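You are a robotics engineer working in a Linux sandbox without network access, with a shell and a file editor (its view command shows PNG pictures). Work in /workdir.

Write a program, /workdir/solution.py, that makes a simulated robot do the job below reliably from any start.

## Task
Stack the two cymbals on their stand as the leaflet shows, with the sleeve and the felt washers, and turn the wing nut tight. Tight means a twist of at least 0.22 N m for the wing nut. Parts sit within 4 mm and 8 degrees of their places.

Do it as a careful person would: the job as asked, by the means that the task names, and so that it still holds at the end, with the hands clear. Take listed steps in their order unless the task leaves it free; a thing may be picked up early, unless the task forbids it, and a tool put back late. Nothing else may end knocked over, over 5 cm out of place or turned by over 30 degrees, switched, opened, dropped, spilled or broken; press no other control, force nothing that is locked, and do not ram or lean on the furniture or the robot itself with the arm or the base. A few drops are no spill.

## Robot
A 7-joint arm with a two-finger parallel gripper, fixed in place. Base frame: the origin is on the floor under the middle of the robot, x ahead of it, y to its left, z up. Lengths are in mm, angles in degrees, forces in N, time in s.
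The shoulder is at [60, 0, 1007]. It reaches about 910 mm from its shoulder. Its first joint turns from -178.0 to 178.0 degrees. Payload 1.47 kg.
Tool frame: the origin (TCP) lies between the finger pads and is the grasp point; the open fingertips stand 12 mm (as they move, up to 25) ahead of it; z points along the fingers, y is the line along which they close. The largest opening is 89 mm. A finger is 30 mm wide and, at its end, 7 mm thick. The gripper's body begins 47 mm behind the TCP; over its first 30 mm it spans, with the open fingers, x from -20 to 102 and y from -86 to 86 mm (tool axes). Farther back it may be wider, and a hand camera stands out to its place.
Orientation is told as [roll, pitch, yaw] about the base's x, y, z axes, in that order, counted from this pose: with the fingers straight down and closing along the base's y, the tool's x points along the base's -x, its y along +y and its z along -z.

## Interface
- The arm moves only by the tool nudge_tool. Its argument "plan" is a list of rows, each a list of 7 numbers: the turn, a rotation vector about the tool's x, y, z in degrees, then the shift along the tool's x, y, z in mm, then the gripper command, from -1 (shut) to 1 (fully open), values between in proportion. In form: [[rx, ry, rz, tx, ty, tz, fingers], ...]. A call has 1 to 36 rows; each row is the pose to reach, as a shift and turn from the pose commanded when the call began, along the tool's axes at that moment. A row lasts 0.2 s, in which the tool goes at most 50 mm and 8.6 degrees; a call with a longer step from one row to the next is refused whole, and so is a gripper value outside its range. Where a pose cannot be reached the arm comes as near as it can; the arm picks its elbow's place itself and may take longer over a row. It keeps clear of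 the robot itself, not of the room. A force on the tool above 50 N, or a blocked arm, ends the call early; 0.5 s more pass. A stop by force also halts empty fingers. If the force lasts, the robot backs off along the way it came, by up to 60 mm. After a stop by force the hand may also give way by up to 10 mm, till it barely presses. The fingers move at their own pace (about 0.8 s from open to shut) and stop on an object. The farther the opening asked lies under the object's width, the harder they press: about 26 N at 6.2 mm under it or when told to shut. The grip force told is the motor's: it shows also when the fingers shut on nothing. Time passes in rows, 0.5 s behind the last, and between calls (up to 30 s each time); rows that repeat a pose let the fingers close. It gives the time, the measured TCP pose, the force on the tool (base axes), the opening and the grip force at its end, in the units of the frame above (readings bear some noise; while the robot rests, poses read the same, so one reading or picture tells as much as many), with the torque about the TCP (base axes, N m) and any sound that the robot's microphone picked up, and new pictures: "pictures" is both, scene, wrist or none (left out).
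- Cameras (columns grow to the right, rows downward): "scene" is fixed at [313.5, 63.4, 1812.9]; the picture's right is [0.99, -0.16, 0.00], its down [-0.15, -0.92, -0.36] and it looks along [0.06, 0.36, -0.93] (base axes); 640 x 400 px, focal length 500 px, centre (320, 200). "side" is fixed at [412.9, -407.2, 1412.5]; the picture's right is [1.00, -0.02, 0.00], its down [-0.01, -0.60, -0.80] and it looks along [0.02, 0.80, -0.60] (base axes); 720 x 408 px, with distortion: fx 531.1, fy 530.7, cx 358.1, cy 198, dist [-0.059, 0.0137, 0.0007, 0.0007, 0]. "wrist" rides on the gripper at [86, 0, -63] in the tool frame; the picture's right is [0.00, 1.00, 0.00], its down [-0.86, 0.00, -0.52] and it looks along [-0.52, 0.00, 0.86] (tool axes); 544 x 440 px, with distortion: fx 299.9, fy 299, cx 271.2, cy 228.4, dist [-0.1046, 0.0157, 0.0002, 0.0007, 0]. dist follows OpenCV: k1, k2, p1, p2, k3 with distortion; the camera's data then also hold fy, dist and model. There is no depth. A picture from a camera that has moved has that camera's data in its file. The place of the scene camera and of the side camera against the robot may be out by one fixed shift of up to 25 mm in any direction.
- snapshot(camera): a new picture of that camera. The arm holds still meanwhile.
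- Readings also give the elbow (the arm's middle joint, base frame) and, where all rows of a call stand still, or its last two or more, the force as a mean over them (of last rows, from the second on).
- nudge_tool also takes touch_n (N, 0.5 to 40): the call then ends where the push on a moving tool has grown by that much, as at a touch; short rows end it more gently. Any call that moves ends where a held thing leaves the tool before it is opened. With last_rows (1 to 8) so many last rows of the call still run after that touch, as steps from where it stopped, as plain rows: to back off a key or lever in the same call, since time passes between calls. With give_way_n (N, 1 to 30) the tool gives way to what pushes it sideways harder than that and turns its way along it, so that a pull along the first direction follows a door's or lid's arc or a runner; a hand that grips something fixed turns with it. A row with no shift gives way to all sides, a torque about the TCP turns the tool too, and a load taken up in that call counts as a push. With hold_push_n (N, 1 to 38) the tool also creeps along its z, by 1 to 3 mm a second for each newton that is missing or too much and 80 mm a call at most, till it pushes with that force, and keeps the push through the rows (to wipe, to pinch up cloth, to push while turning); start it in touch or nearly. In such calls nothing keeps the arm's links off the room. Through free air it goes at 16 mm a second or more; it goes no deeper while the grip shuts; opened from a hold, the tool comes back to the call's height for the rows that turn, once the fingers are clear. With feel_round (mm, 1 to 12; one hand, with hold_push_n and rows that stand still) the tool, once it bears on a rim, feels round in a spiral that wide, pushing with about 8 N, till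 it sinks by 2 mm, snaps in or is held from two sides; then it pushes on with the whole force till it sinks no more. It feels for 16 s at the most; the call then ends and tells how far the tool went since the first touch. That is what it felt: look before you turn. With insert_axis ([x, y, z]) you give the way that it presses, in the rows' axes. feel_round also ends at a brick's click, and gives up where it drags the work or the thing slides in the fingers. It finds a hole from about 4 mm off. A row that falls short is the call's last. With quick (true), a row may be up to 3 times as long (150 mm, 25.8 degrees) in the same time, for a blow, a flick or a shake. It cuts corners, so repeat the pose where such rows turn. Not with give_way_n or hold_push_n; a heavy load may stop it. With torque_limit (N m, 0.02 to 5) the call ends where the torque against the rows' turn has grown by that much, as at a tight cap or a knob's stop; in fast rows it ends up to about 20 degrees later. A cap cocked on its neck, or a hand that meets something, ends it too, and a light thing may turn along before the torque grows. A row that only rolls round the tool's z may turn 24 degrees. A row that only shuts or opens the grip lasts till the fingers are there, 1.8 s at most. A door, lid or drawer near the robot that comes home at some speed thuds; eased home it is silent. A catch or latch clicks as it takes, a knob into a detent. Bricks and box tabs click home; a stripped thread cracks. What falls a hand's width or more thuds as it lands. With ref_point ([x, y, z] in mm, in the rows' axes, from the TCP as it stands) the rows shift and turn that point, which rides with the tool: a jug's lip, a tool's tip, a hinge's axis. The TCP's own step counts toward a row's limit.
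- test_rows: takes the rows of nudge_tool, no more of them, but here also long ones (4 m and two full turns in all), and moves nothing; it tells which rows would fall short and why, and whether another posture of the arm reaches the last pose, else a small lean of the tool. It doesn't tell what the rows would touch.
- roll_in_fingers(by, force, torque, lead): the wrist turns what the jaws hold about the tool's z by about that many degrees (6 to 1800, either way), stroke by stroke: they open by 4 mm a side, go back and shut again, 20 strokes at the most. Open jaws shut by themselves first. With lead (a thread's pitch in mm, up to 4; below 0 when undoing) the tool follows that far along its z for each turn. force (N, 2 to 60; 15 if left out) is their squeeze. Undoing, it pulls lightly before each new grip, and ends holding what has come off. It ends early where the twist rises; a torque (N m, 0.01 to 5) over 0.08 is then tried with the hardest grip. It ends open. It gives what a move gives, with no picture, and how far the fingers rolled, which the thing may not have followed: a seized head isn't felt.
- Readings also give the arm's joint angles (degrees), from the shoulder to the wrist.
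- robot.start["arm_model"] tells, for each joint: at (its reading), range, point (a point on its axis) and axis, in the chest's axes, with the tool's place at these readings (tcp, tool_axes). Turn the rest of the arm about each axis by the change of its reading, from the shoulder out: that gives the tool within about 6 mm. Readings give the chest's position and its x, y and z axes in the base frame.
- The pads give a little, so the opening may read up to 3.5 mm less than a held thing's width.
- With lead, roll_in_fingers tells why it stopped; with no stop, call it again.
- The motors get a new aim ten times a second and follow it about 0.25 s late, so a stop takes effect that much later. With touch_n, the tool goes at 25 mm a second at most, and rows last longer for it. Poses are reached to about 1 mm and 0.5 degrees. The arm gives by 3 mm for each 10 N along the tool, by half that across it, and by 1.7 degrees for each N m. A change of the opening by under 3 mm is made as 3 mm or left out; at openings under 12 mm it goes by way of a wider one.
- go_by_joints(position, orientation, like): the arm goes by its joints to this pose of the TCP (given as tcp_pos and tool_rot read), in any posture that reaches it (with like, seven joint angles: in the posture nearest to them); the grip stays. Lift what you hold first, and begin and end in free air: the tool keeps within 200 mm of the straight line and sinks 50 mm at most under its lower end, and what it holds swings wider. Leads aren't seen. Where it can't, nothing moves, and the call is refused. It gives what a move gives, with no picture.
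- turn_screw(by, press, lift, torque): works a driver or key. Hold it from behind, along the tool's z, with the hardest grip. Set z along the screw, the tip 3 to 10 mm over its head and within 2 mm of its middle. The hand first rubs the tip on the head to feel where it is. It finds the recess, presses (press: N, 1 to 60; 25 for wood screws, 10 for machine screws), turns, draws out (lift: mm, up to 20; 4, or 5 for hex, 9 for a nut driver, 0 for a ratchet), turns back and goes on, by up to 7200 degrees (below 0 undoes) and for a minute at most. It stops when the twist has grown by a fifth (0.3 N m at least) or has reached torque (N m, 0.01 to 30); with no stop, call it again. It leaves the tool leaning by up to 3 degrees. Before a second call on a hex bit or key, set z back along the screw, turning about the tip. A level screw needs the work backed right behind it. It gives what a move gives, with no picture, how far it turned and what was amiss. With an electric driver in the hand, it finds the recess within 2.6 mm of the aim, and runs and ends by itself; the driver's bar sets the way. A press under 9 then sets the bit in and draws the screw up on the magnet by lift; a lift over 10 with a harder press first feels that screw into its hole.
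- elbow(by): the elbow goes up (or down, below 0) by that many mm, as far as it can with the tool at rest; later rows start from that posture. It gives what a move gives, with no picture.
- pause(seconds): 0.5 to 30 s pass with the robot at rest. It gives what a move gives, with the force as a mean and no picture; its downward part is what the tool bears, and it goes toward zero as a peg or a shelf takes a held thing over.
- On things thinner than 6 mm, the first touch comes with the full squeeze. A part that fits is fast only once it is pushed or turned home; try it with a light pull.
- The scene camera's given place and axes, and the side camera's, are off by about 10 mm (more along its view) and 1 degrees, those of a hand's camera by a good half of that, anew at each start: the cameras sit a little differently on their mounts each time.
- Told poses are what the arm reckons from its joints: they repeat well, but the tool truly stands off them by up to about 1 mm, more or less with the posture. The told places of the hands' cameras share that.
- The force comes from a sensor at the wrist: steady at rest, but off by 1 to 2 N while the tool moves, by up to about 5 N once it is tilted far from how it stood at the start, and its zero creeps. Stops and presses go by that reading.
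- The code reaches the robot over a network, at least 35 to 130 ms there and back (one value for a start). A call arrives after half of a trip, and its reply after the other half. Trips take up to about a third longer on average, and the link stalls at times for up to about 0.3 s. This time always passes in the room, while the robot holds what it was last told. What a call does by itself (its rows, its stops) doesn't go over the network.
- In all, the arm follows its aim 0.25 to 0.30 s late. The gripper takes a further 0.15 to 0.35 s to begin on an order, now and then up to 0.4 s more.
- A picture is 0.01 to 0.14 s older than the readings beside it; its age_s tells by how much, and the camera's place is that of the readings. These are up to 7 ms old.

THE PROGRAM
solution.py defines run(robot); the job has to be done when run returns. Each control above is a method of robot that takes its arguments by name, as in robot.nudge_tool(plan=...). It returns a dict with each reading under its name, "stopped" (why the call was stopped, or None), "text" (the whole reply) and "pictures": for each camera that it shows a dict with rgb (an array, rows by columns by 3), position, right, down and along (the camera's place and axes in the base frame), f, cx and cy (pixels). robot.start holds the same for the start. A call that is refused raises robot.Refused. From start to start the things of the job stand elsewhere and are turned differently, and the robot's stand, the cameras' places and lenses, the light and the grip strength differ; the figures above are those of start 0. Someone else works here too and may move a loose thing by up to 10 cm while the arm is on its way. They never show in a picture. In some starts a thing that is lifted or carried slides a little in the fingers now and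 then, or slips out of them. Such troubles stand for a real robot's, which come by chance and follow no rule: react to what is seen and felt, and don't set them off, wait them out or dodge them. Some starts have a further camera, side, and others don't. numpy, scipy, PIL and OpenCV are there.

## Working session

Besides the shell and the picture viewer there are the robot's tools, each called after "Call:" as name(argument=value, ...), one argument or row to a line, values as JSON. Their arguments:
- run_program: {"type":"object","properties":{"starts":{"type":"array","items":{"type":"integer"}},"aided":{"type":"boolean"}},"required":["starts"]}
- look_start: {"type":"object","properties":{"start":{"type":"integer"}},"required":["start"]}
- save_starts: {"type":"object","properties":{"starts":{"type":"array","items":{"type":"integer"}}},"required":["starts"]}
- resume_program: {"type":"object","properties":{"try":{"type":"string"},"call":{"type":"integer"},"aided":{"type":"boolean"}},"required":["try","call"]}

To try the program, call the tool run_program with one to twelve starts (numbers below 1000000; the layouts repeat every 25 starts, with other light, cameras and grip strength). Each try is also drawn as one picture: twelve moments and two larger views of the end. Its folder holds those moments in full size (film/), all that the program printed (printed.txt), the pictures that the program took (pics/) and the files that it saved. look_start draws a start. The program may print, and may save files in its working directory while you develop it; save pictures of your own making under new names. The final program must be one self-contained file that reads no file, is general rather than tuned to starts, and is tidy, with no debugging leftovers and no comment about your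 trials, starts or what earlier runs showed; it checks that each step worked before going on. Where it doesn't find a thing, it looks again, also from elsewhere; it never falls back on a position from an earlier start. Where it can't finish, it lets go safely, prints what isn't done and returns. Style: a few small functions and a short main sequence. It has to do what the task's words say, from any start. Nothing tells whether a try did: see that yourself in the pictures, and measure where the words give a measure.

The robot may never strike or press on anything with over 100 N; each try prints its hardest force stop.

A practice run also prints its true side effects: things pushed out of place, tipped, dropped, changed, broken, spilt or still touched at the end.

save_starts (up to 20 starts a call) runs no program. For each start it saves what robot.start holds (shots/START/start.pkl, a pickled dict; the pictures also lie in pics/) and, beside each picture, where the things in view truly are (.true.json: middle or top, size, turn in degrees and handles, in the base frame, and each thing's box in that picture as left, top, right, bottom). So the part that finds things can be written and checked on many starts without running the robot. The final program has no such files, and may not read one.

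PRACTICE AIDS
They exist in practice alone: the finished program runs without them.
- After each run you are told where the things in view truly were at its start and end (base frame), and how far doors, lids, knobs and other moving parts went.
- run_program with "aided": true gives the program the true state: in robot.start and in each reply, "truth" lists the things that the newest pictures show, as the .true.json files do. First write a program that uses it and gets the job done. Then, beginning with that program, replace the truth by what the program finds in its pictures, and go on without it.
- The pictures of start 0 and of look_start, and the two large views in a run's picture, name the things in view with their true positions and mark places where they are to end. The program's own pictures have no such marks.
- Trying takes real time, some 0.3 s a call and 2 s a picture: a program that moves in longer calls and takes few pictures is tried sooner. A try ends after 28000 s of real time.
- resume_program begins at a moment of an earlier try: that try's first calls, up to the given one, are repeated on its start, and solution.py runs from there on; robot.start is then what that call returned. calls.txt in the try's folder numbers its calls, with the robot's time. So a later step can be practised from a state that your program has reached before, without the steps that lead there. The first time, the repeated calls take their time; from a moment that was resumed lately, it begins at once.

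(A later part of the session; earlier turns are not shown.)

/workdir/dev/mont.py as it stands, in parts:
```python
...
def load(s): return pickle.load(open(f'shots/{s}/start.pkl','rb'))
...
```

View /workdir/dev/v.png

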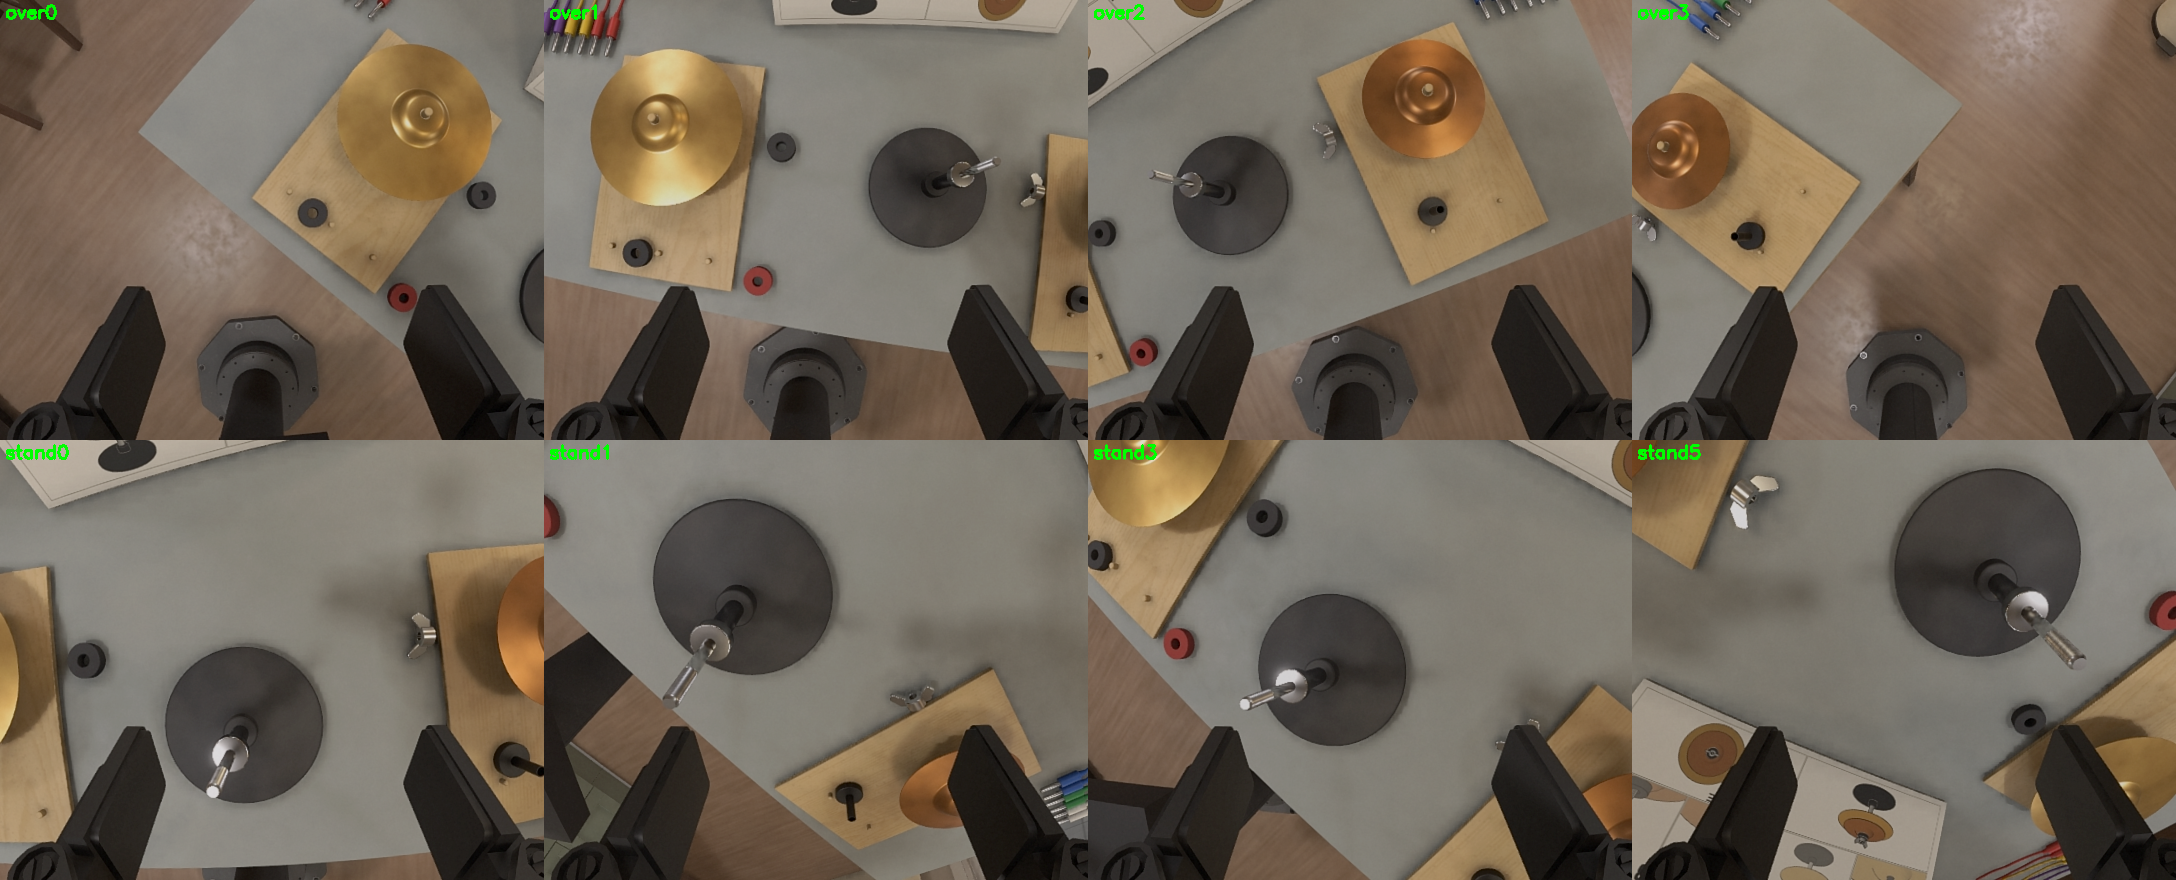

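```bash
cd /workdir; ls; ls dev runs; cat dev/base.py; cat dev/collect.py
```

```text
dev
pics
runs
shots
solution.py
start0
dev:
base.py
collect.py
explore1.py
explore2.py
m_scene_0.png
m_scene_18.png
m_scene_9.png
m_side_0.png
m_side_18.png
m_side_9.png
meas.py
mont.py
show.py
starts.txt
tr.py
v.png
v2.png

runs:
002_start1
004_start0
005_start0
006_start4
007_start4
008_start4
009_start20
010_start20
011_start20
012_start20
013_start18
013_start6
import numpy as np, cv2, pickle
from scipy.spatial.transform import Rotation as Rot
R0 = np.diag([-1.0, 1.0, -1.0]); UP=np.array([0,0,1.])
def rot_of(r): return Rot.from_euler('xyz', r['tool_rot'], degrees=True).as_matrix() @ R0
def rpy(R): return Rot.from_matrix(R @ R0).as_euler('xyz', degrees=True)
def unit(v): v=np.asarray(v,float); return v/np.linalg.norm(v)
def rv(v): return Rot.from_rotvec(v,degrees=True).as_matrix()
def lg(R): return Rot.from_matrix(R).as_rotvec(degrees=True)
def hd(a): return np.array([np.cos(np.radians(a)),np.sin(np.radians(a)),0])
def down(yaw,tilt=0,az=0): return rv(tilt*hd(az-90))@rv(UP*(yaw+180))@R0
def level(h,pitch):
    z=rv(pitch*hd(h+90))@hd(h); x=hd(h-90); return np.c_[x,np.cross(z,x),z]
def azi(p): return np.degrees(np.arctan2(p[1],p[0]-60))
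def tip(w): return np.sqrt(55**2-(w/2-9)**2)-29.7
def tru(r,name): return [t for t in r['truth'] if t['name']==name]
class Arm:
    def __init__(s, robot):
        s.robot=robot; s.w=89; s.take(robot.start,True)
    def take(s,r,sync=False):
        s.r=r; s.p=np.array(r['tcp_pos'],float); s.R=rot_of(r); s.F=np.array(r.get('mean force',r['contact_force']))
        if sync: s.pc,s.Rc=s.p,s.R
    def path(s,pts,step=40,turn=8,say='',**kw):
        rows=[]; p0,Q0=s.pc,s.Rc
        for p,R,w in pts:
            p=np.asarray(p,float); a=lg(Q0.T@R); n=int(max(1,np.ceil(np.linalg.norm(p-p0)/step),np.ceil(np.linalg.norm(a)/turn)))
            s.w=s.w if w is None else w
            rows+=[(p0+(p-p0)*k/n,Q0@rv(a*k/n),s.w) for k in range(1,n+1)]; p0,Q0=p,R
        for i in range(0,len(rows),36):
            r=s.robot.nudge_tool(plan=[[*lg(s.Rc.T@R),*(s.Rc.T@(p-s.pc)),min(1,w/44.45-1)] for p,R,w in rows[i:i+36]],**kw)
            s.pc,s.Rc=rows[i:i+36][-1][:2]; s.take(r,bool(r['stopped']) or 'hold_push_n' in kw)
            if r['stopped']: break
        print(say,np.round(p0,1),'err',np.round(s.p-p0,1),np.round(lg(s.R@Q0.T),1),'F',r['contact_force'],'M',r['moment'],'w',r['gripper_width'],r['grasp_force'],'J',np.round(r['joint angles']).astype(int),(r['stopped'] or '')[:60])
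        return r
    def go(s,p,R=None,w=None,**kw): return s.path([(p,s.Rc if R is None else R,w)],**kw)
    def fine(s,p,R,**kw):
        s.go(p,R,**kw); s.pc,s.Rc=s.p,s.R; return s.go(p,R,**kw)
    def grip(s,w,n=2,**kw): return s.path([(s.pc,s.Rc,w)]*n,say='grip',**kw)
    def joints(s,p,R,like):
        s.take(s.robot.go_by_joints(position=list(map(float,p)),orientation=list(rpy(R)),like=like),True); s.pc,s.Rc=np.array(p,float),R
    def snap(s,name,cam='wrist'):
        r=s.robot.snapshot(camera=cam); r['reading']={k:v for k,v in s.r.items() if k!='pictures'}
        pickle.dump(r,open(f'{name}.pkl','wb')); return r
SH=np.array([60,0,1007.])
def reach(p,R):
    v=p-247*R[:,2]-SH; b=v@R[:,2]; return np.hypot(np.sqrt(v@v-b*b)-76,b)
def hover(c,psi,dist,tilt0=0):
    az=azi(c)
    for t in range(tilt0,50,3):
        R=down(az+psi,t,az); p=c-R[:,2]*dist
        if reach(p,R)<630: return p,R
def run(robot):
    a=Arm(robot); rng=np.random.default_rng(int(robot.start['tcp_pos'][0]*10)%1000); T={}
    def snap(n):
        r=a.snap(n)
        for t in r['truth']: T[(t['name'],tuple(np.round(np.array(t['centre'])/3)))]=t
    def over(az):
        R=down(az,31,az); return np.r_[60,0,1150]+560*hd(az)-R@[86,0,-63],R
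    a.go(np.r_[a.p[:2],max(a.p[2],1080)])
    a.joints(*over(85),[85,0,0,90,0,60,0])
    for k,az in enumerate([85,55,25,-5]): a.go(*over(az)); snap(f'over{k}')
    get=lambda n:[np.array(t['centre']) for t in T.values() if t['name']==n]
    S=get('cymbal stand')[0]; az=azi(S); top=np.r_[S[:2],900]
    home=(np.r_[60,0,1020]+430*hd(az),down(az))
    a.go(*home)
    for k,(psi,side,t,d) in enumerate([(0,0,30,70),(60,0,0,50),(135,0,0,50),(45,25,10,70),(-45,-25,10,70),(-135,0,0,50),(-60,0,0,50)]):
        p,R=hover(top,psi,d,t); Q=rv(side*hd(az)); a.go(top+Q@(p-top),Q@R); snap(f'stand{k}')
    a.go(*home)
    k=0
    for t in list(T.values()):
        n=t['name']
        if not any(w in n for w in ('washer','sleeve','nut','e cymbal','l cymbal')): continue
        c=np.array(t['centre'])+np.r_[rng.normal(0,3,2),0]; d=130 if n.endswith('cymbal') else 125
        p,R=hover(c,-55,d); a.go(np.r_[60,0,1000]+min(560,np.hypot(p[0]-60,p[1]))*hd(azi(p)),R)
        for j,psi in enumerate((-55,55)): a.go(*hover(c,psi,d)); snap(f'{n.split()[0] if "sleeve" not in n else "sleeve"}{k}_{j}')
        a.go(np.r_[60,0,1000]+min(560,np.hypot(p[0]-60,p[1]))*hd(azi(p))); k+=1
```

```bash
cd /workdir; cat dev/explore1.py; cat dev/explore2.py; cat dev/tr.py dev/show.py dev/meas.py
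```

```text
def rim_pose(c,rad,drop,h,theta,phi,w,depth=28,piv=14):
    T=rv(theta*hd(h+90)); pivot=c+piv*hd(h)
    rim=pivot+T@(-(rad+piv)*hd(h)-drop*UP); R=level(h,phi)
    return rim+R@[0,-w/2,depth-tip(w)],R,w
def find(a,name,near=None):
    L=tru(a.r,name); L.sort(key=lambda t:0 if near is None else np.linalg.norm(t['centre']-near))
    return L[0]
def rel(a,name):
    t=find(a,name,a.p); print('   ',name,t['centre'],t['tilt'],t['yaw'],'in hand',np.round(a.R.T@(t['centre']-a.p),1),'stand',find(a,'cymbal stand')['centre'],find(a,'cymbal stand')['yaw'])
def small(a,S,name,c,foot,gw,gz,seat,yaw=None):
    R=down(azi(c) if yaw is None else yaw); p=np.r_[c[:2],foot+gz+tip(gw)]
    a.go(p+UP*200,R,gw+16); a.go(p+UP*15); a.go(p,step=3,touch_n=4); a.grip(gw-7,3); rel(a,name); a.go(p+UP*210); a.snap(name[:3]+'0'); rel(a,name)
    R=down(azi(S)); off=gz+tip(gw); top=np.r_[S[:2],907+off]
    a.go(top+UP*25,R); a.go(top+UP*4); a.snap(name[:3]+'1'); rel(a,name)
    if seat is None: return
    for k in range(3):
        r=a.go(np.r_[S[:2] if k==0 else a.p[:2],seat+off-2],step=3,touch_n=3); rel(a,name)
        if a.p[2]-off<seat+1.5: break
        r=a.grip(a.w,2,hold_push_n=5,feel_round=4); print(r['text'][-400:])
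    a.grip(gw+10,2); a.go(a.pc+UP*110); a.snap(name[:3]+'2'); rel(a,name)
def cymbal(a,S,name,rad,drop,seat):
    c=np.r_[find(a,name)['centre'][:2],810]; h=azi(c)+28
    p,R,w=rim_pose(c,rad,drop,h,0,33,34); p=p+R[:,1]*5
    a.go(np.r_[p[:2],1000]-R[:,2]*50,R,34); a.go(p-R[:,2]*50); a.go(p,step=5,touch_n=4)
    a.path([rim_pose(c,rad,drop,h,16*k,33-25*k,34-20*k) for k in np.linspace(0,1,7)])
    p,R,_=rim_pose(c,rad,drop,h,16,8,2); a.go(p,R,0); a.grip(0,3); rel(a,name)
    a.go(p+UP*25,step=5); a.go(p+UP*150,level(h,-4)); rel(a,name); h=azi(S)+45
    P=lambda z,th,w=2: rim_pose(np.r_[S[:2],z],rad,drop,h,th,th-8,w,piv=0)[:2]
    a.go(*P(950,4)); a.snap(name[:3]+'1'); rel(a,name)
    a.go(*P(912,4)); a.go(*P(895,4),step=3,touch_n=2.5); rel(a,name)
    a.go(*P(seat+1,12),step=3,touch_n=2.5); rel(a,name); a.snap(name[:3]+'2')
    a.grip(14,2); rel(a,name); a.go(a.pc-hd(h)*45-UP*6,step=4); a.snap(name[:3]+'3'); rel(a,name)
    a.go(a.pc+UP*150); a.go(np.r_[S[:2],1020]-hd(azi(S))*80,down(azi(S)))
def run(robot):
    a=Arm(robot); C=lambda t:np.array(t['centre'])
    T=robot.start['truth']; S=C(find(a,'cymbal stand')); az=azi(S)
    a.joints(np.r_[60,0,1000]+420*hd(az),down(az),[az,0,0,90,0,90,0])
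    get=lambda n:[t for t in T if t['name']==n]
    t=get('cymbal sleeve')[0]; small(a,S,t['name'],C(t),t['foot_top_z'][0],11.4,18,842)
    t=get('red felt washer')[0]; small(a,S,t['name'],C(t),t['foot_top_z'][0],38,2,852)
    a.snap('x','scene'); cymbal(a,S,'large cymbal',100,21,864)
    t=get('black felt washer')[0]; small(a,S,t['name'],C(t),t['foot_top_z'][0],38,2,866)
    a.snap('x','scene'); cymbal(a,S,'small cymbal',75,18,878)
    t=get('black felt washer')[1]; small(a,S,t['name'],C(t),t['foot_top_z'][0],38,2,880)
    t=get('wing nut')[0]; y=azi(C(t)); y+=(t['yaw']-y+90)%180-90; small(a,S,t['name'],C(t),t['foot_top_z'][0],21,2,None,y)
def find(a,name,near=None):
    L=tru(a.r,name); L.sort(key=lambda t:0 if near is None else np.linalg.norm(t['centre']-near))
    return L[0]
def run(robot):
    a=Arm(robot); name='wing nut'; a.snap('a'); a.grip(62)
    def roll(by,n,w,dz=0,**kw):
        r=robot.nudge_tool(plan=[[0,0,by*i/n,0,0,dz*i/n,w/44.45-1] for i in range(1,n+1)]+[[0,0,by,0,0,dz,w/44.45-1]]*2,**kw); R=a.R; a.take(r,True); a.w=w; t=find(a,name)
        print('roll',round(lg(R.T@a.R)[2],1),r['tcp_pos'][2],r['contact_force'],r['moment'][2],r['gripper_width'],r['grasp_force'],'nut',t['centre'][2],t['yaw'],find(a,'cymbal stand')['yaw'],(r['stopped'] or '')[:40],r.get('sound','')); return r
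    a.fine([503,364,930],a.R); roll(-90,5,62)
    for k in range(5):
        a.grip(40); done=False
        for j in range(18):
            r=roll(10,4,40,.035,torque_limit=.1)
            if r['moment'][2]>.12 or r['stopped']: done=True; break
        if done: break
        a.grip(62); roll(-180,9,62)
    for k in range(25):
        r=roll(1,1,40)
        if abs(r['moment'][2])>.6: break
    print(r['text'])
    a.grip(62); a.snap('b')
import pickle,json,glob,numpy as np
def truth(s):
    T={}
    for f in glob.glob(f'/workdir/shots/{s}/pics/*.true.json'):
        for t in json.load(open(f))['things']:
            T[(t['name'],tuple(t['centre']))]=t
    return [T[k] for k in sorted(T)]
if __name__=='__main__':
  for name in ['wing nut','cymbal sleeve','red felt washer','black felt washer','cymbal stand','large cymbal','small cymbal']:
    print(name)
    for s in range(27):
        print('  ',s,' | '.join(f"{[int(c) for c in t['centre']]} y{t['yaw']:.0f} t{t['tilt']} r{np.hypot(t['centre'][0]-60,t['centre'][1]):.0f}" for t in truth(s) if t['name']==name), end=';' if s%3<2 else '\n')
  print({(t['name'],tuple(t['size'])) for s in range(40) for t in truth(s)})
import pickle,cv2,numpy as np,sys
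d=sys.argv[1].rstrip('/')+'/'; cols=int(sys.argv[2]); ims=[]
for n in sys.argv[3:]:
    if n.endswith('.png'): im=cv2.imread(d+n)
    else: im=list(pickle.load(open(d+n+'.pkl','rb'))['pictures'].values())[0]['rgb'][:,:,::-1]
    im=(255*(im/255.)**.8).astype('u1'); im=cv2.resize(im,(int(im.shape[1]*440/im.shape[0]),440)); w=im.shape[1]
    im=np.ascontiguousarray(im[:,(w-544)//2:(w-544)//2+544]); cv2.putText(im,n,(5,18),0,.6,(0,255,0),2); ims.append(im)
while len(ims)%cols: ims.append(np.zeros_like(ims[0]))
cv2.imwrite('/workdir/dev/v.png',np.vstack([np.hstack(ims[i:i+cols]) for i in range(0,len(ims),cols)]))
import pickle,cv2,numpy as np
def ray(p,uv):
    K=np.array([[p['f'],0,p['cx']],[0,p.get('fy',p['f']),p['cy']],[0,0,1]])
    n=cv2.undistortPoints(np.array(uv,float).reshape(-1,1,2),K,np.array(p.get('dist',np.zeros(5)))).reshape(-1,2)
    return np.c_[n,np.ones(len(n))]@np.array([p['right'],p['down'],p['along']])
def rect(p,c,w,z0,z1,s):
    "resample on the vertical plane through c that faces the camera"
    a=np.array(c[:2])-p['position'][:2]; a/=np.linalg.norm(a); u=np.array([a[1],-a[0],0])
    X,Z=np.meshgrid(np.arange(-w,w,1/s),np.arange(z1,z0,-1/s))
    P=np.array([c[0],c[1],0])+X[...,None]*u+Z[...,None]*np.array([0,0,1])
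    q=(P-p['position'])@np.array([p['right'],p['down'],p['along']]).T
    x,y=q[...,0]/q[...,2],q[...,1]/q[...,2]; r=x*x+y*y; k=p['dist']; f=1+k[0]*r+k[1]*r*r
    im=cv2.remap(p['rgb'][:,:,::-1],(x*f*p['f']+p['cx']).astype('f4'),(y*f*p['fy']+p['cy']).astype('f4'),cv2.INTER_CUBIC)
    im=(255*(im/255.)**.7).astype('u1')
    for z in range(int(np.ceil(z0/5))*5,int(z1)+1,5):
        yy=int((z1-z)*s); cv2.line(im,(0,yy),(25,yy),(0,255,0)); cv2.putText(im,str(z),(28,yy+4),0,.4,(0,255,0))
        for x in range(-int(w//5)*5,int(w),5): cv2.circle(im,(int((x+w)*s),yy),1,(0,255,255) if x else (0,0,255),-1)
    return im
if __name__=='__main__':
    d='runs/005_start0/'
    L=lambda n: pickle.load(open(d+n+'.pkl','rb'))['pictures']['wrist']
    for n in ['stand','large','nut','sleeve']: print(n,L(n)['position'])
    a=rect(L('stand'),[528,413],25,825,915,10); b=rect(L('large'),[337,641],45,785,830,15)
    c=rect(L('nut'),[665,113],33.75,735,780,10); e=rect(L('sleeve'),[711,77],33.75,740,800,10)[:450]
    r=np.vstack([b[:675-225+0+0][:450] if 0 else b[112:562],np.hstack([c[:450,:675],e[:,:675]])])
    cv2.imwrite('dev/v.png',np.hstack([a[:900],r[:900]]))
```

View /workdir/start0/pics/000_scene.png

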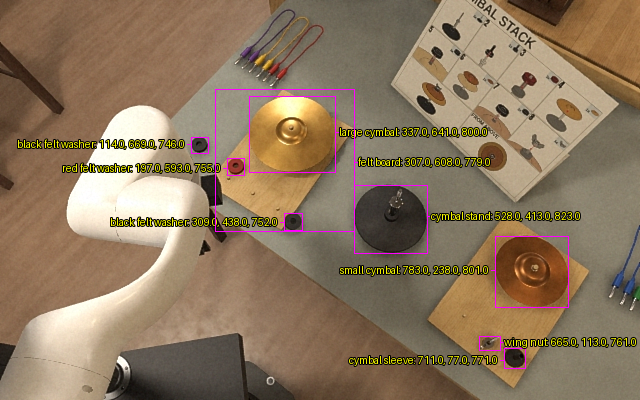

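```bash
cd /workdir; cat > dev/leaf.py <<'E'
import pickle,json,cv2,numpy as np
ims=[]
for s in range(25):
    st=pickle.load(open(f'shots/{s}/start.pkl','rb'))
    p=st['pictures']['scene']; im=p['rgb'][:,:,::-1]
    ims.append(cv2.resize(im,None,fx=.6,fy=.6,interpolation=cv2.INTER_AREA))
print(ims[0].shape, st.keys(), st['pictures'].keys())
cv2.imwrite('dev/v.png',np.vstack([np.hstack(ims[i:i+5]) for i in range(0,25,5)]))
E
python3 dev/leaf.py; python3 dev/tr.py | tail -70; cat shots/0/pics/000_scene.true.json | head -c 1500
```

```text
(240, 384, 3) dict_keys(['stopped', 'text', 'time_s', 'tcp_pos', 'tool_rot', 'contact_force', 'moment', 'gripper_width', 'grasp_force', 'joint angles', 'elbow', 'chest position', 'chest axes', 'pictures', 'arm_model']) dict_keys(['scene', 'wrist', 'side'])
   0 [665, 113, 761] y20 t0 r615;   1 [771, 92, 756] y128 t37 r717;   2 [790, -31, 761] y121 t0 r731
   3 [632, -4, 761] y8 t0 r572;   4 [679, -13, 761] y-71 t0 r619;   5 [746, 183, 761] y-75 t0 r710
   6 [651, 329, 750] y-136 t90 r676;   7 [564, 99, 761] y144 t0 r514;   8 [642, 87, 761] y164 t0 r588
   9 [806, -30, 752] y49 t0 r747;   10 [605, 59, 761] y-165 t0 r548;   11 [650, 129, 761] y-114 t0 r604
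   12 [709, 66, 761] y141 t0 r652;   13 [713, 67, 755] y91 t30 r656;   14 [629, 168, 752] y-123 t0 r593
   15 [530, 27, 752] y147 t0 r471;   16 [810, 251, 761] y60 t0 r791;   17 [545, 121, 761] y-113 t0 r500
   18 [866, -29, 749] y-121 t129 r807;   19 [697, 33, 761] y33 t0 r638;   20 [746, 83, 761] y-70 t0 r691
   21 [706, -43, 761] y147 t0 r647;   22 [743, -71, 753] y171 t12 r687;   23 [728, 201, 752] y-47 t0 r698
   24 [752, 171, 761] y90 t0 r713;   25 [665, 113, 761] y20 t0 r615;   26 [771, 92, 756] y128 t37 r717
cymbal sleeve
   0 [711, 77, 771] y22 t0 r656;   1 [537, 15, 762] y131 t0 r477;   2 [662, 123, 768] y-32 t26 r614
   3 [706, -140, 768] y108 t23 r661;   4 [596, 67, 762] y88 t0 r540;   5 [863, -110, 762] y69 t0 r810
   6 [623, 162, 771] y20 t0 r586;   7 [620, 52, 771] y-177 t0 r562;   8 [722, -18, 768] y15 t25 r662
   9 [625, 42, 771] y-74 t0 r567;   10 [770, -164, 762] y-46 t0 r729;   11 [603, 264, 768] y35 t26 r604
   12 [811, -77, 766] y-114 t17 r755;   13 [626, 242, 762] y1 t0 r616;   14 [708, -132, 766] y54 t17 r661
   15 [787, -28, 766] y170 t16 r728;   16 [751, -56, 762] y37 t0 r693;   17 [559, 250, 767] y131 t22 r558
   18 [732, -90, 771] y111 t0 r678;   19 [741, -45, 762] y151 t0 r682;   20 [670, 97, 771] y86 t0 r618
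   21 [647, 183, 767] y31 t19 r615;   22 [689, 105, 771] y-4 t0 r638;   23 [670, -51, 771] y-33 t0 r612
   24 [827, 297, 762] y-58 t0 r822;   25 [711, 77, 771] y22 t0 r656;   26 [537, 15, 762] y131 t0 r477
red felt washer
   0 [197, 593, 755] y12 t0 r609;   1 [251, 457, 754] y-137 t28 r495;   2 [375, 362, 752] y-131 t18 r480
   3 [323, 300, 746] y-11 t0 r399;   4 [135, 433, 751] y-98 t15 r439;   5 [414, 380, 746] y-161 t0 r519
   6 [271, 446, 746] y27 t0 r493;   7 [179, 478, 755] y-105 t0 r493;   8 [162, 612, 746] y-28 t0 r620
   9 [256, 455, 755] y58 t0 r495;   10 [276, 276, 751] y-23 t16 r350;   11 [191, 604, 755] y-144 t0 r618
   12 [332, 390, 755] y-134 t0 r475;   13 [301, 469, 755] y82 t0 r527;   14 [468, 529, 753] y-175 t22 r668
   15 [218, 673, 746] y-101 t0 r691;   16 [382, 403, 755] y94 t0 r516;   17 [-2, 602, 746] y-14 t0 r605
   18 [334, 359, 755] y-173 t0 r452;   19 [333, 447, 746] y159 t0 r524;   20 [257, 370, 746] y175 t0 r419
   21 [274, 400, 755] y-129 t0 r454;   22 [270, 426, 755] y-45 t0 r475;   23 [233, 363, 755] y-62 t0 r402
   24 [360, 335, 746] y45 t0 r450;   25 [197, 593, 755] y12 t0 r609;   26 [251, 457, 754] y-137 t28 r495
black felt washer
   0 [114, 669, 746] y46 t0 r671 | [309, 438, 752] y-60 t19 r504;   1 [28, 616, 746] y-6 t0 r617 | [173, 395, 753] y-164 t23 r411;   2 [276, 552, 755] y-21 t0 r593 | [437, 433, 755] y85 t0 r574
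   3 [261, 427, 755] y36 t0 r472 | [478, 447, 746] y36 t0 r612;   4 [205, 563, 746] y-39 t0 r581 | [240, 331, 755] y-81 t0 r377;   5 [260, 666, 746] y-164 t0 r695 | [323, 435, 755] y-150 t0 r508
   6 [158, 570, 755] y113 t0 r578 | [400, 575, 746] y112 t0 r668;   7 [122, 639, 746] y170 t0 r642 | [190, 704, 746] y-42 t0 r716;   8 [299, 405, 753] y-40 t25 r470 | [308, 669, 751] y106 t16 r713
   9 [230, 577, 754] y-148 t26 r602 | [331, 376, 754] y-169 t27 r463;   10 [100, 473, 746] y146 t0 r475 | [317, 349, 755] y148 t0 r433;   11 [136, 574, 752] y15 t20 r579 | [183, 677, 755] y1 t0 r688
   12 [219, 606, 746] y91 t0 r627 | [410, 386, 746] y90 t0 r521;   13 [227, 696, 751] y2 t17 r716 | [428, 530, 746] y-102 t0 r645;   14 [112, 604, 746] y-149 t0 r606 | [203, 389, 755] y-74 t0 r414
   15 [247, 432, 755] y73 t0 r471 | [338, 376, 746] y18 t0 r468;   16 [199, 584, 746] y66 t0 r600 | [217, 492, 755] y8 t0 r516;   17 [95, 615, 752] y-71 t19 r616 | [141, 509, 755] y-150 t0 r515
   18 [148, 524, 746] y-148 t0 r531 | [506, 474, 746] y-133 t0 r651;   19 [122, 636, 746] y-30 t0 r639 | [248, 418, 755] y-64 t0 r458;   20 [139, 495, 755] y-135 t0 r501 | [236, 473, 755] y67 t0 r505
   21 [162, 595, 746] y-84 t0 r604 | [380, 412, 751] y131 t16 r522;   22 [352, 317, 746] y70 t0 r431 | [384, 380, 752] y158 t21 r499;   23 [186, 565, 746] y74 t0 r579 | [287, 290, 753] y16 t24 r368
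   24 [271, 559, 754] y48 t25 r597 | [336, 634, 751] y125 t15 r691;   25 [114, 669, 746] y46 t0 r671 | [309, 438, 752] y-60 t19 r504;   26 [28, 616, 746] y-6 t0 r617 | [173, 395, 753] y-164 t23 r411
cymbal stand
   0 [528, 413, 823] y-41 t0 r624;   1 [457, 346, 823] y-32 t0 r527;   2 [616, 321, 823] y-65 t0 r642
   3 [540, 243, 823] y-33 t0 r538;   4 [553, 239, 823] y-29 t0 r548;   5 [620, 334, 823] y-34 t0 r652
   6 [530, 418, 823] y-33 t0 r629;   7 [482, 362, 823] y-32 t0 r556;   8 [571, 379, 823] y-57 t0 r636
   9 [521, 292, 823] y-58 t0 r546;   10 [525, 260, 823] y-43 t0 r533;   11 [484, 438, 823] y-53 t0 r610
   12 [596, 343, 823] y-54 t0 r636;   13 [590, 407, 823] y-43 t0 r668;   14 [514, 278, 823] y-29 t0 r532
   15 [476, 302, 823] y-53 t0 r514;   16 [626, 304, 823] y-38 t0 r642;   17 [405, 369, 823] y-32 t0 r505
   18 [557, 294, 823] y-19 t0 r577;   19 [463, 311, 823] y-73 t0 r509;   20 [503, 364, 823] y-41 t0 r573
   21 [521, 336, 823] y-77 t0 r570;   22 [578, 304, 823] y-37 t0 r601;   23 [523, 261, 823] y-58 t0 r531
   24 [625, 302, 823] y-24 t0 r641;   25 [528, 413, 823] y-41 t0 r624;   26 [457, 346, 823] y-32 t0 r527
large cymbal
   0 [337, 641, 800] y-42 t0 r698;   1 [247, 609, 800] y-44 t0 r637;   2 [442, 571, 800] y-50 t0 r687
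   3 [344, 521, 800] y-45 t0 r593;   4 [355, 488, 800] y-43 t0 r570;   5 [420, 576, 800] y-45 t0 r679
   6 [294, 672, 800] y-43 t0 r712;   7 [322, 606, 800] y-43 t0 r660;   8 [412, 597, 800] y-53 t0 r693
   9 [348, 534, 800] y-50 t0 r607;   10 [350, 506, 800] y-45 t0 r583;   11 [326, 674, 800] y-50 t0 r725
   12 [421, 576, 800] y-45 t0 r680;   13 [372, 676, 800] y-44 t0 r745;   14 [326, 533, 800] y-39 t0 r596
   15 [314, 541, 800] y-45 t0 r598;   16 [419, 559, 800] y-46 t0 r664;   17 [238, 595, 800] y-45 t0 r621
   18 [385, 541, 800] y-45 t0 r631;   19 [279, 576, 800] y-45 t0 r616;   20 [288, 595, 800] y-48 t0 r637
   21 [366, 572, 800] y-44 t0 r649;   22 [385, 541, 800] y-45 t0 r631;   23 [353, 506, 800] y-44 t0 r585
   24 [448, 571, 800] y-48 t0 r690;   25 [337, 641, 800] y-42 t0 r698;   26 [247, 609, 800] y-44 t0 r637
small cymbal
   0 [783, 238, 801] y-49 t0 r761;   1 [709, 190, 801] y-49 t0 r676;   2 [838, 159, 801] y-38 t0 r794
   3 [762, 87, 801] y-32 t0 r707;   4 [794, 63, 801] y-46 t0 r737;   5 [862, 156, 801] y-47 t0 r817
   6 [739, 235, 801] y-41 t0 r719;   7 [756, 180, 801] y-41 t0 r719;   8 [826, 195, 801] y-47 t0 r790
   9 [733, 100, 801] y-47 t0 r680;   10 [762, 79, 801] y-43 t0 r706;   11 [774, 263, 801] y-47 t0 r761
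   12 [831, 145, 801] y-39 t0 r785;   13 [843, 250, 801] y-43 t0 r822;   14 [772, 110, 801] y-44 t0 r720
   15 [756, 129, 801] y-40 t0 r708;   16 [855, 166, 801] y-45 t0 r812;   17 [674, 209, 801] y-33 t0 r649
   18 [822, 111, 801] y-47 t0 r770;   19 [719, 148, 801] y-47 t0 r675;   20 [768, 181, 801] y-42 t0 r731
   21 [780, 145, 801] y-45 t0 r734;   22 [820, 111, 801] y-59 t0 r768;   23 [801, 65, 801] y-44 t0 r744
   24 [866, 145, 801] y-45 t0 r819;   25 [783, 238, 801] y-49 t0 r761;   26 [709, 189, 801] y-49 t0 r676
{('wing nut', (49.0, 21.0, 23.0)), ('cymbal leaflet', (420.0, 193.0, 265.0)), ('yellow synth plug', (14.0, 14.0, 70.0)), ('cymbal stand', (163.0, 163.0, 167.0)), ('felt board', (210.0, 310.0, 79.0)), ('red synth plug', (14.0, 14.0, 70.0)), ('black felt washer', (38.0, 38.0, 12.0)), ('cymbal board', (210.0, 310.0, 79.0)), ('large cymbal', (200.0, 200.0, 22.0)), ('cymbal sleeve', (38.0, 38.0, 44.0)), ('red felt washer', (38.0, 38.0, 12.0)), ('purple synth plug', (14.0, 14.0, 70.0)), ('small cymbal', (150.0, 150.0, 19.0))}
{"time_s": 0.0, "things": [{"name": "cymbal stand", "centre": [528.0, 413.0, 823.0], "size": [163.0, 163.0, 167.0], "yaw": -41.0, "tilt": 0, "foot_top_z": [740.0, 907.0], "box": [354, 185, 427, 253]}, {"name": "cymbal sleeve", "centre": [711.0, 77.0, 771.0], "size": [38.0, 38.0, 44.0], "yaw": 22.0, "tilt": 0, "foot_top_z": [749.0, 793.0], "box": [504, 348, 525, 368]}, {"name": "red felt washer", "centre": [197.0, 593.0, 755.0], "size": [38.0, 38.0, 12.0], "yaw": 12.0, "tilt": 0, "foot_top_z": [749.0, 761.0], "box": [227, 158, 244, 175]}, {"name": "large cymbal", "centre": [337.0, 641.0, 800.0], "size": [200.0, 200.0, 22.0], "yaw": -42.0, "tilt": 0, "foot_top_z": [789.0, 811.0], "box": [249, 96, 335, 172]}, {"name": "black felt washer", "centre":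 [114.0, 669.0, 746.0], "size": [38.0, 38.0, 12.0], "yaw": 46.0, "tilt": 0, "foot_top_z": [740.0, 752.0], "box": [191, 137, 208, 153]}, {"name": "small cymbal", "centre": [783.0, 238.0, 801.0], "size": [150.0, 150.0, 19.0], "yaw": -49.0, "tilt": 0, "foot_top_z": [792.0, 811.0], "box": [495, 236, 568, 307]}, {"name": "black felt washer", "centre": [309.0, 438.0, 752.0], "size": [38.0, 38.0, 12.0], "yaw": -60.0, "tilt": 19, "foot_top_z": [738.0, 765.0], "box": [284, 213, 302, 230]}, {"name": "wing nut", "centre": [665.0, 113.0, 761.0], "size": [49.0, 21.0, 23.0], "yaw": 20.0, "tilt": 0, "foot_top_z": [749.0, 772.0], "box": [479, 336, 500, 350]}, {"name": "felt board", "centre": [307.0, 608.0, 779.0], "size": [210.0, 310.0, 79.0], "yaw": 
```

View /workdir/dev/v.png

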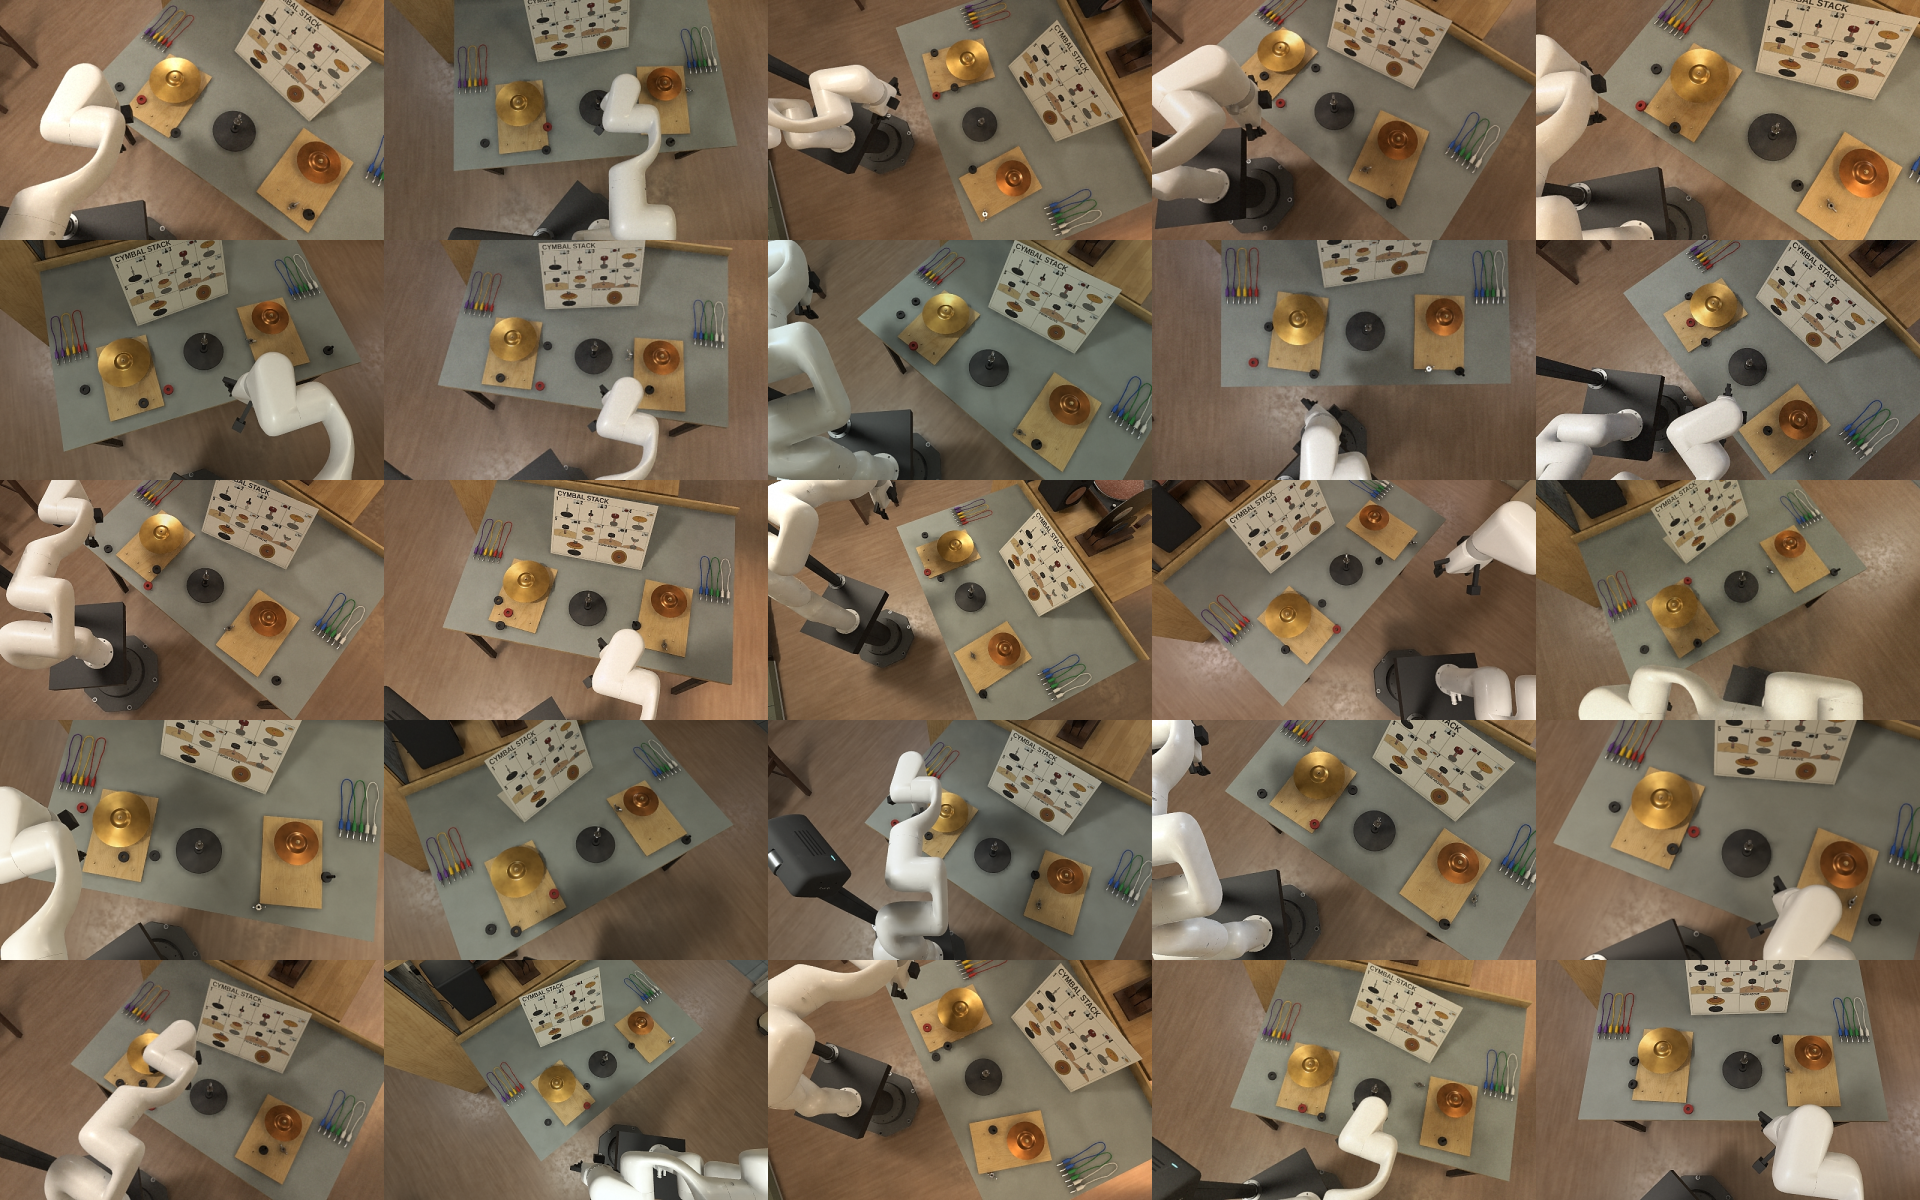

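```bash
cd /workdir; ls runs/013_start6/*.pkl | xargs -n1 basename | tr '\n' ' '; python3 dev/show.py runs/013_start6 4 over0 over1 over2 over3 stand0 stand1 stand2 stand3 $(cd runs/013_start6; ls wing*.pkl sleeve*.pkl red*_0.pkl black*_0.pkl large*_0.pkl | sed s/.pkl//)
```

```text
black3_0.pkl black3_1.pkl black5_0.pkl black5_1.pkl large2_0.pkl large2_1.pkl over0.pkl over1.pkl over2.pkl over3.pkl red1_0.pkl red1_1.pkl sleeve0_0.pkl sleeve0_1.pkl small4_0.pkl small4_1.pkl stand0.pkl stand1.pkl stand2.pkl stand3.pkl stand4.pkl stand5.pkl stand6.pkl wing6_0.pkl wing6_1.pkl 
```

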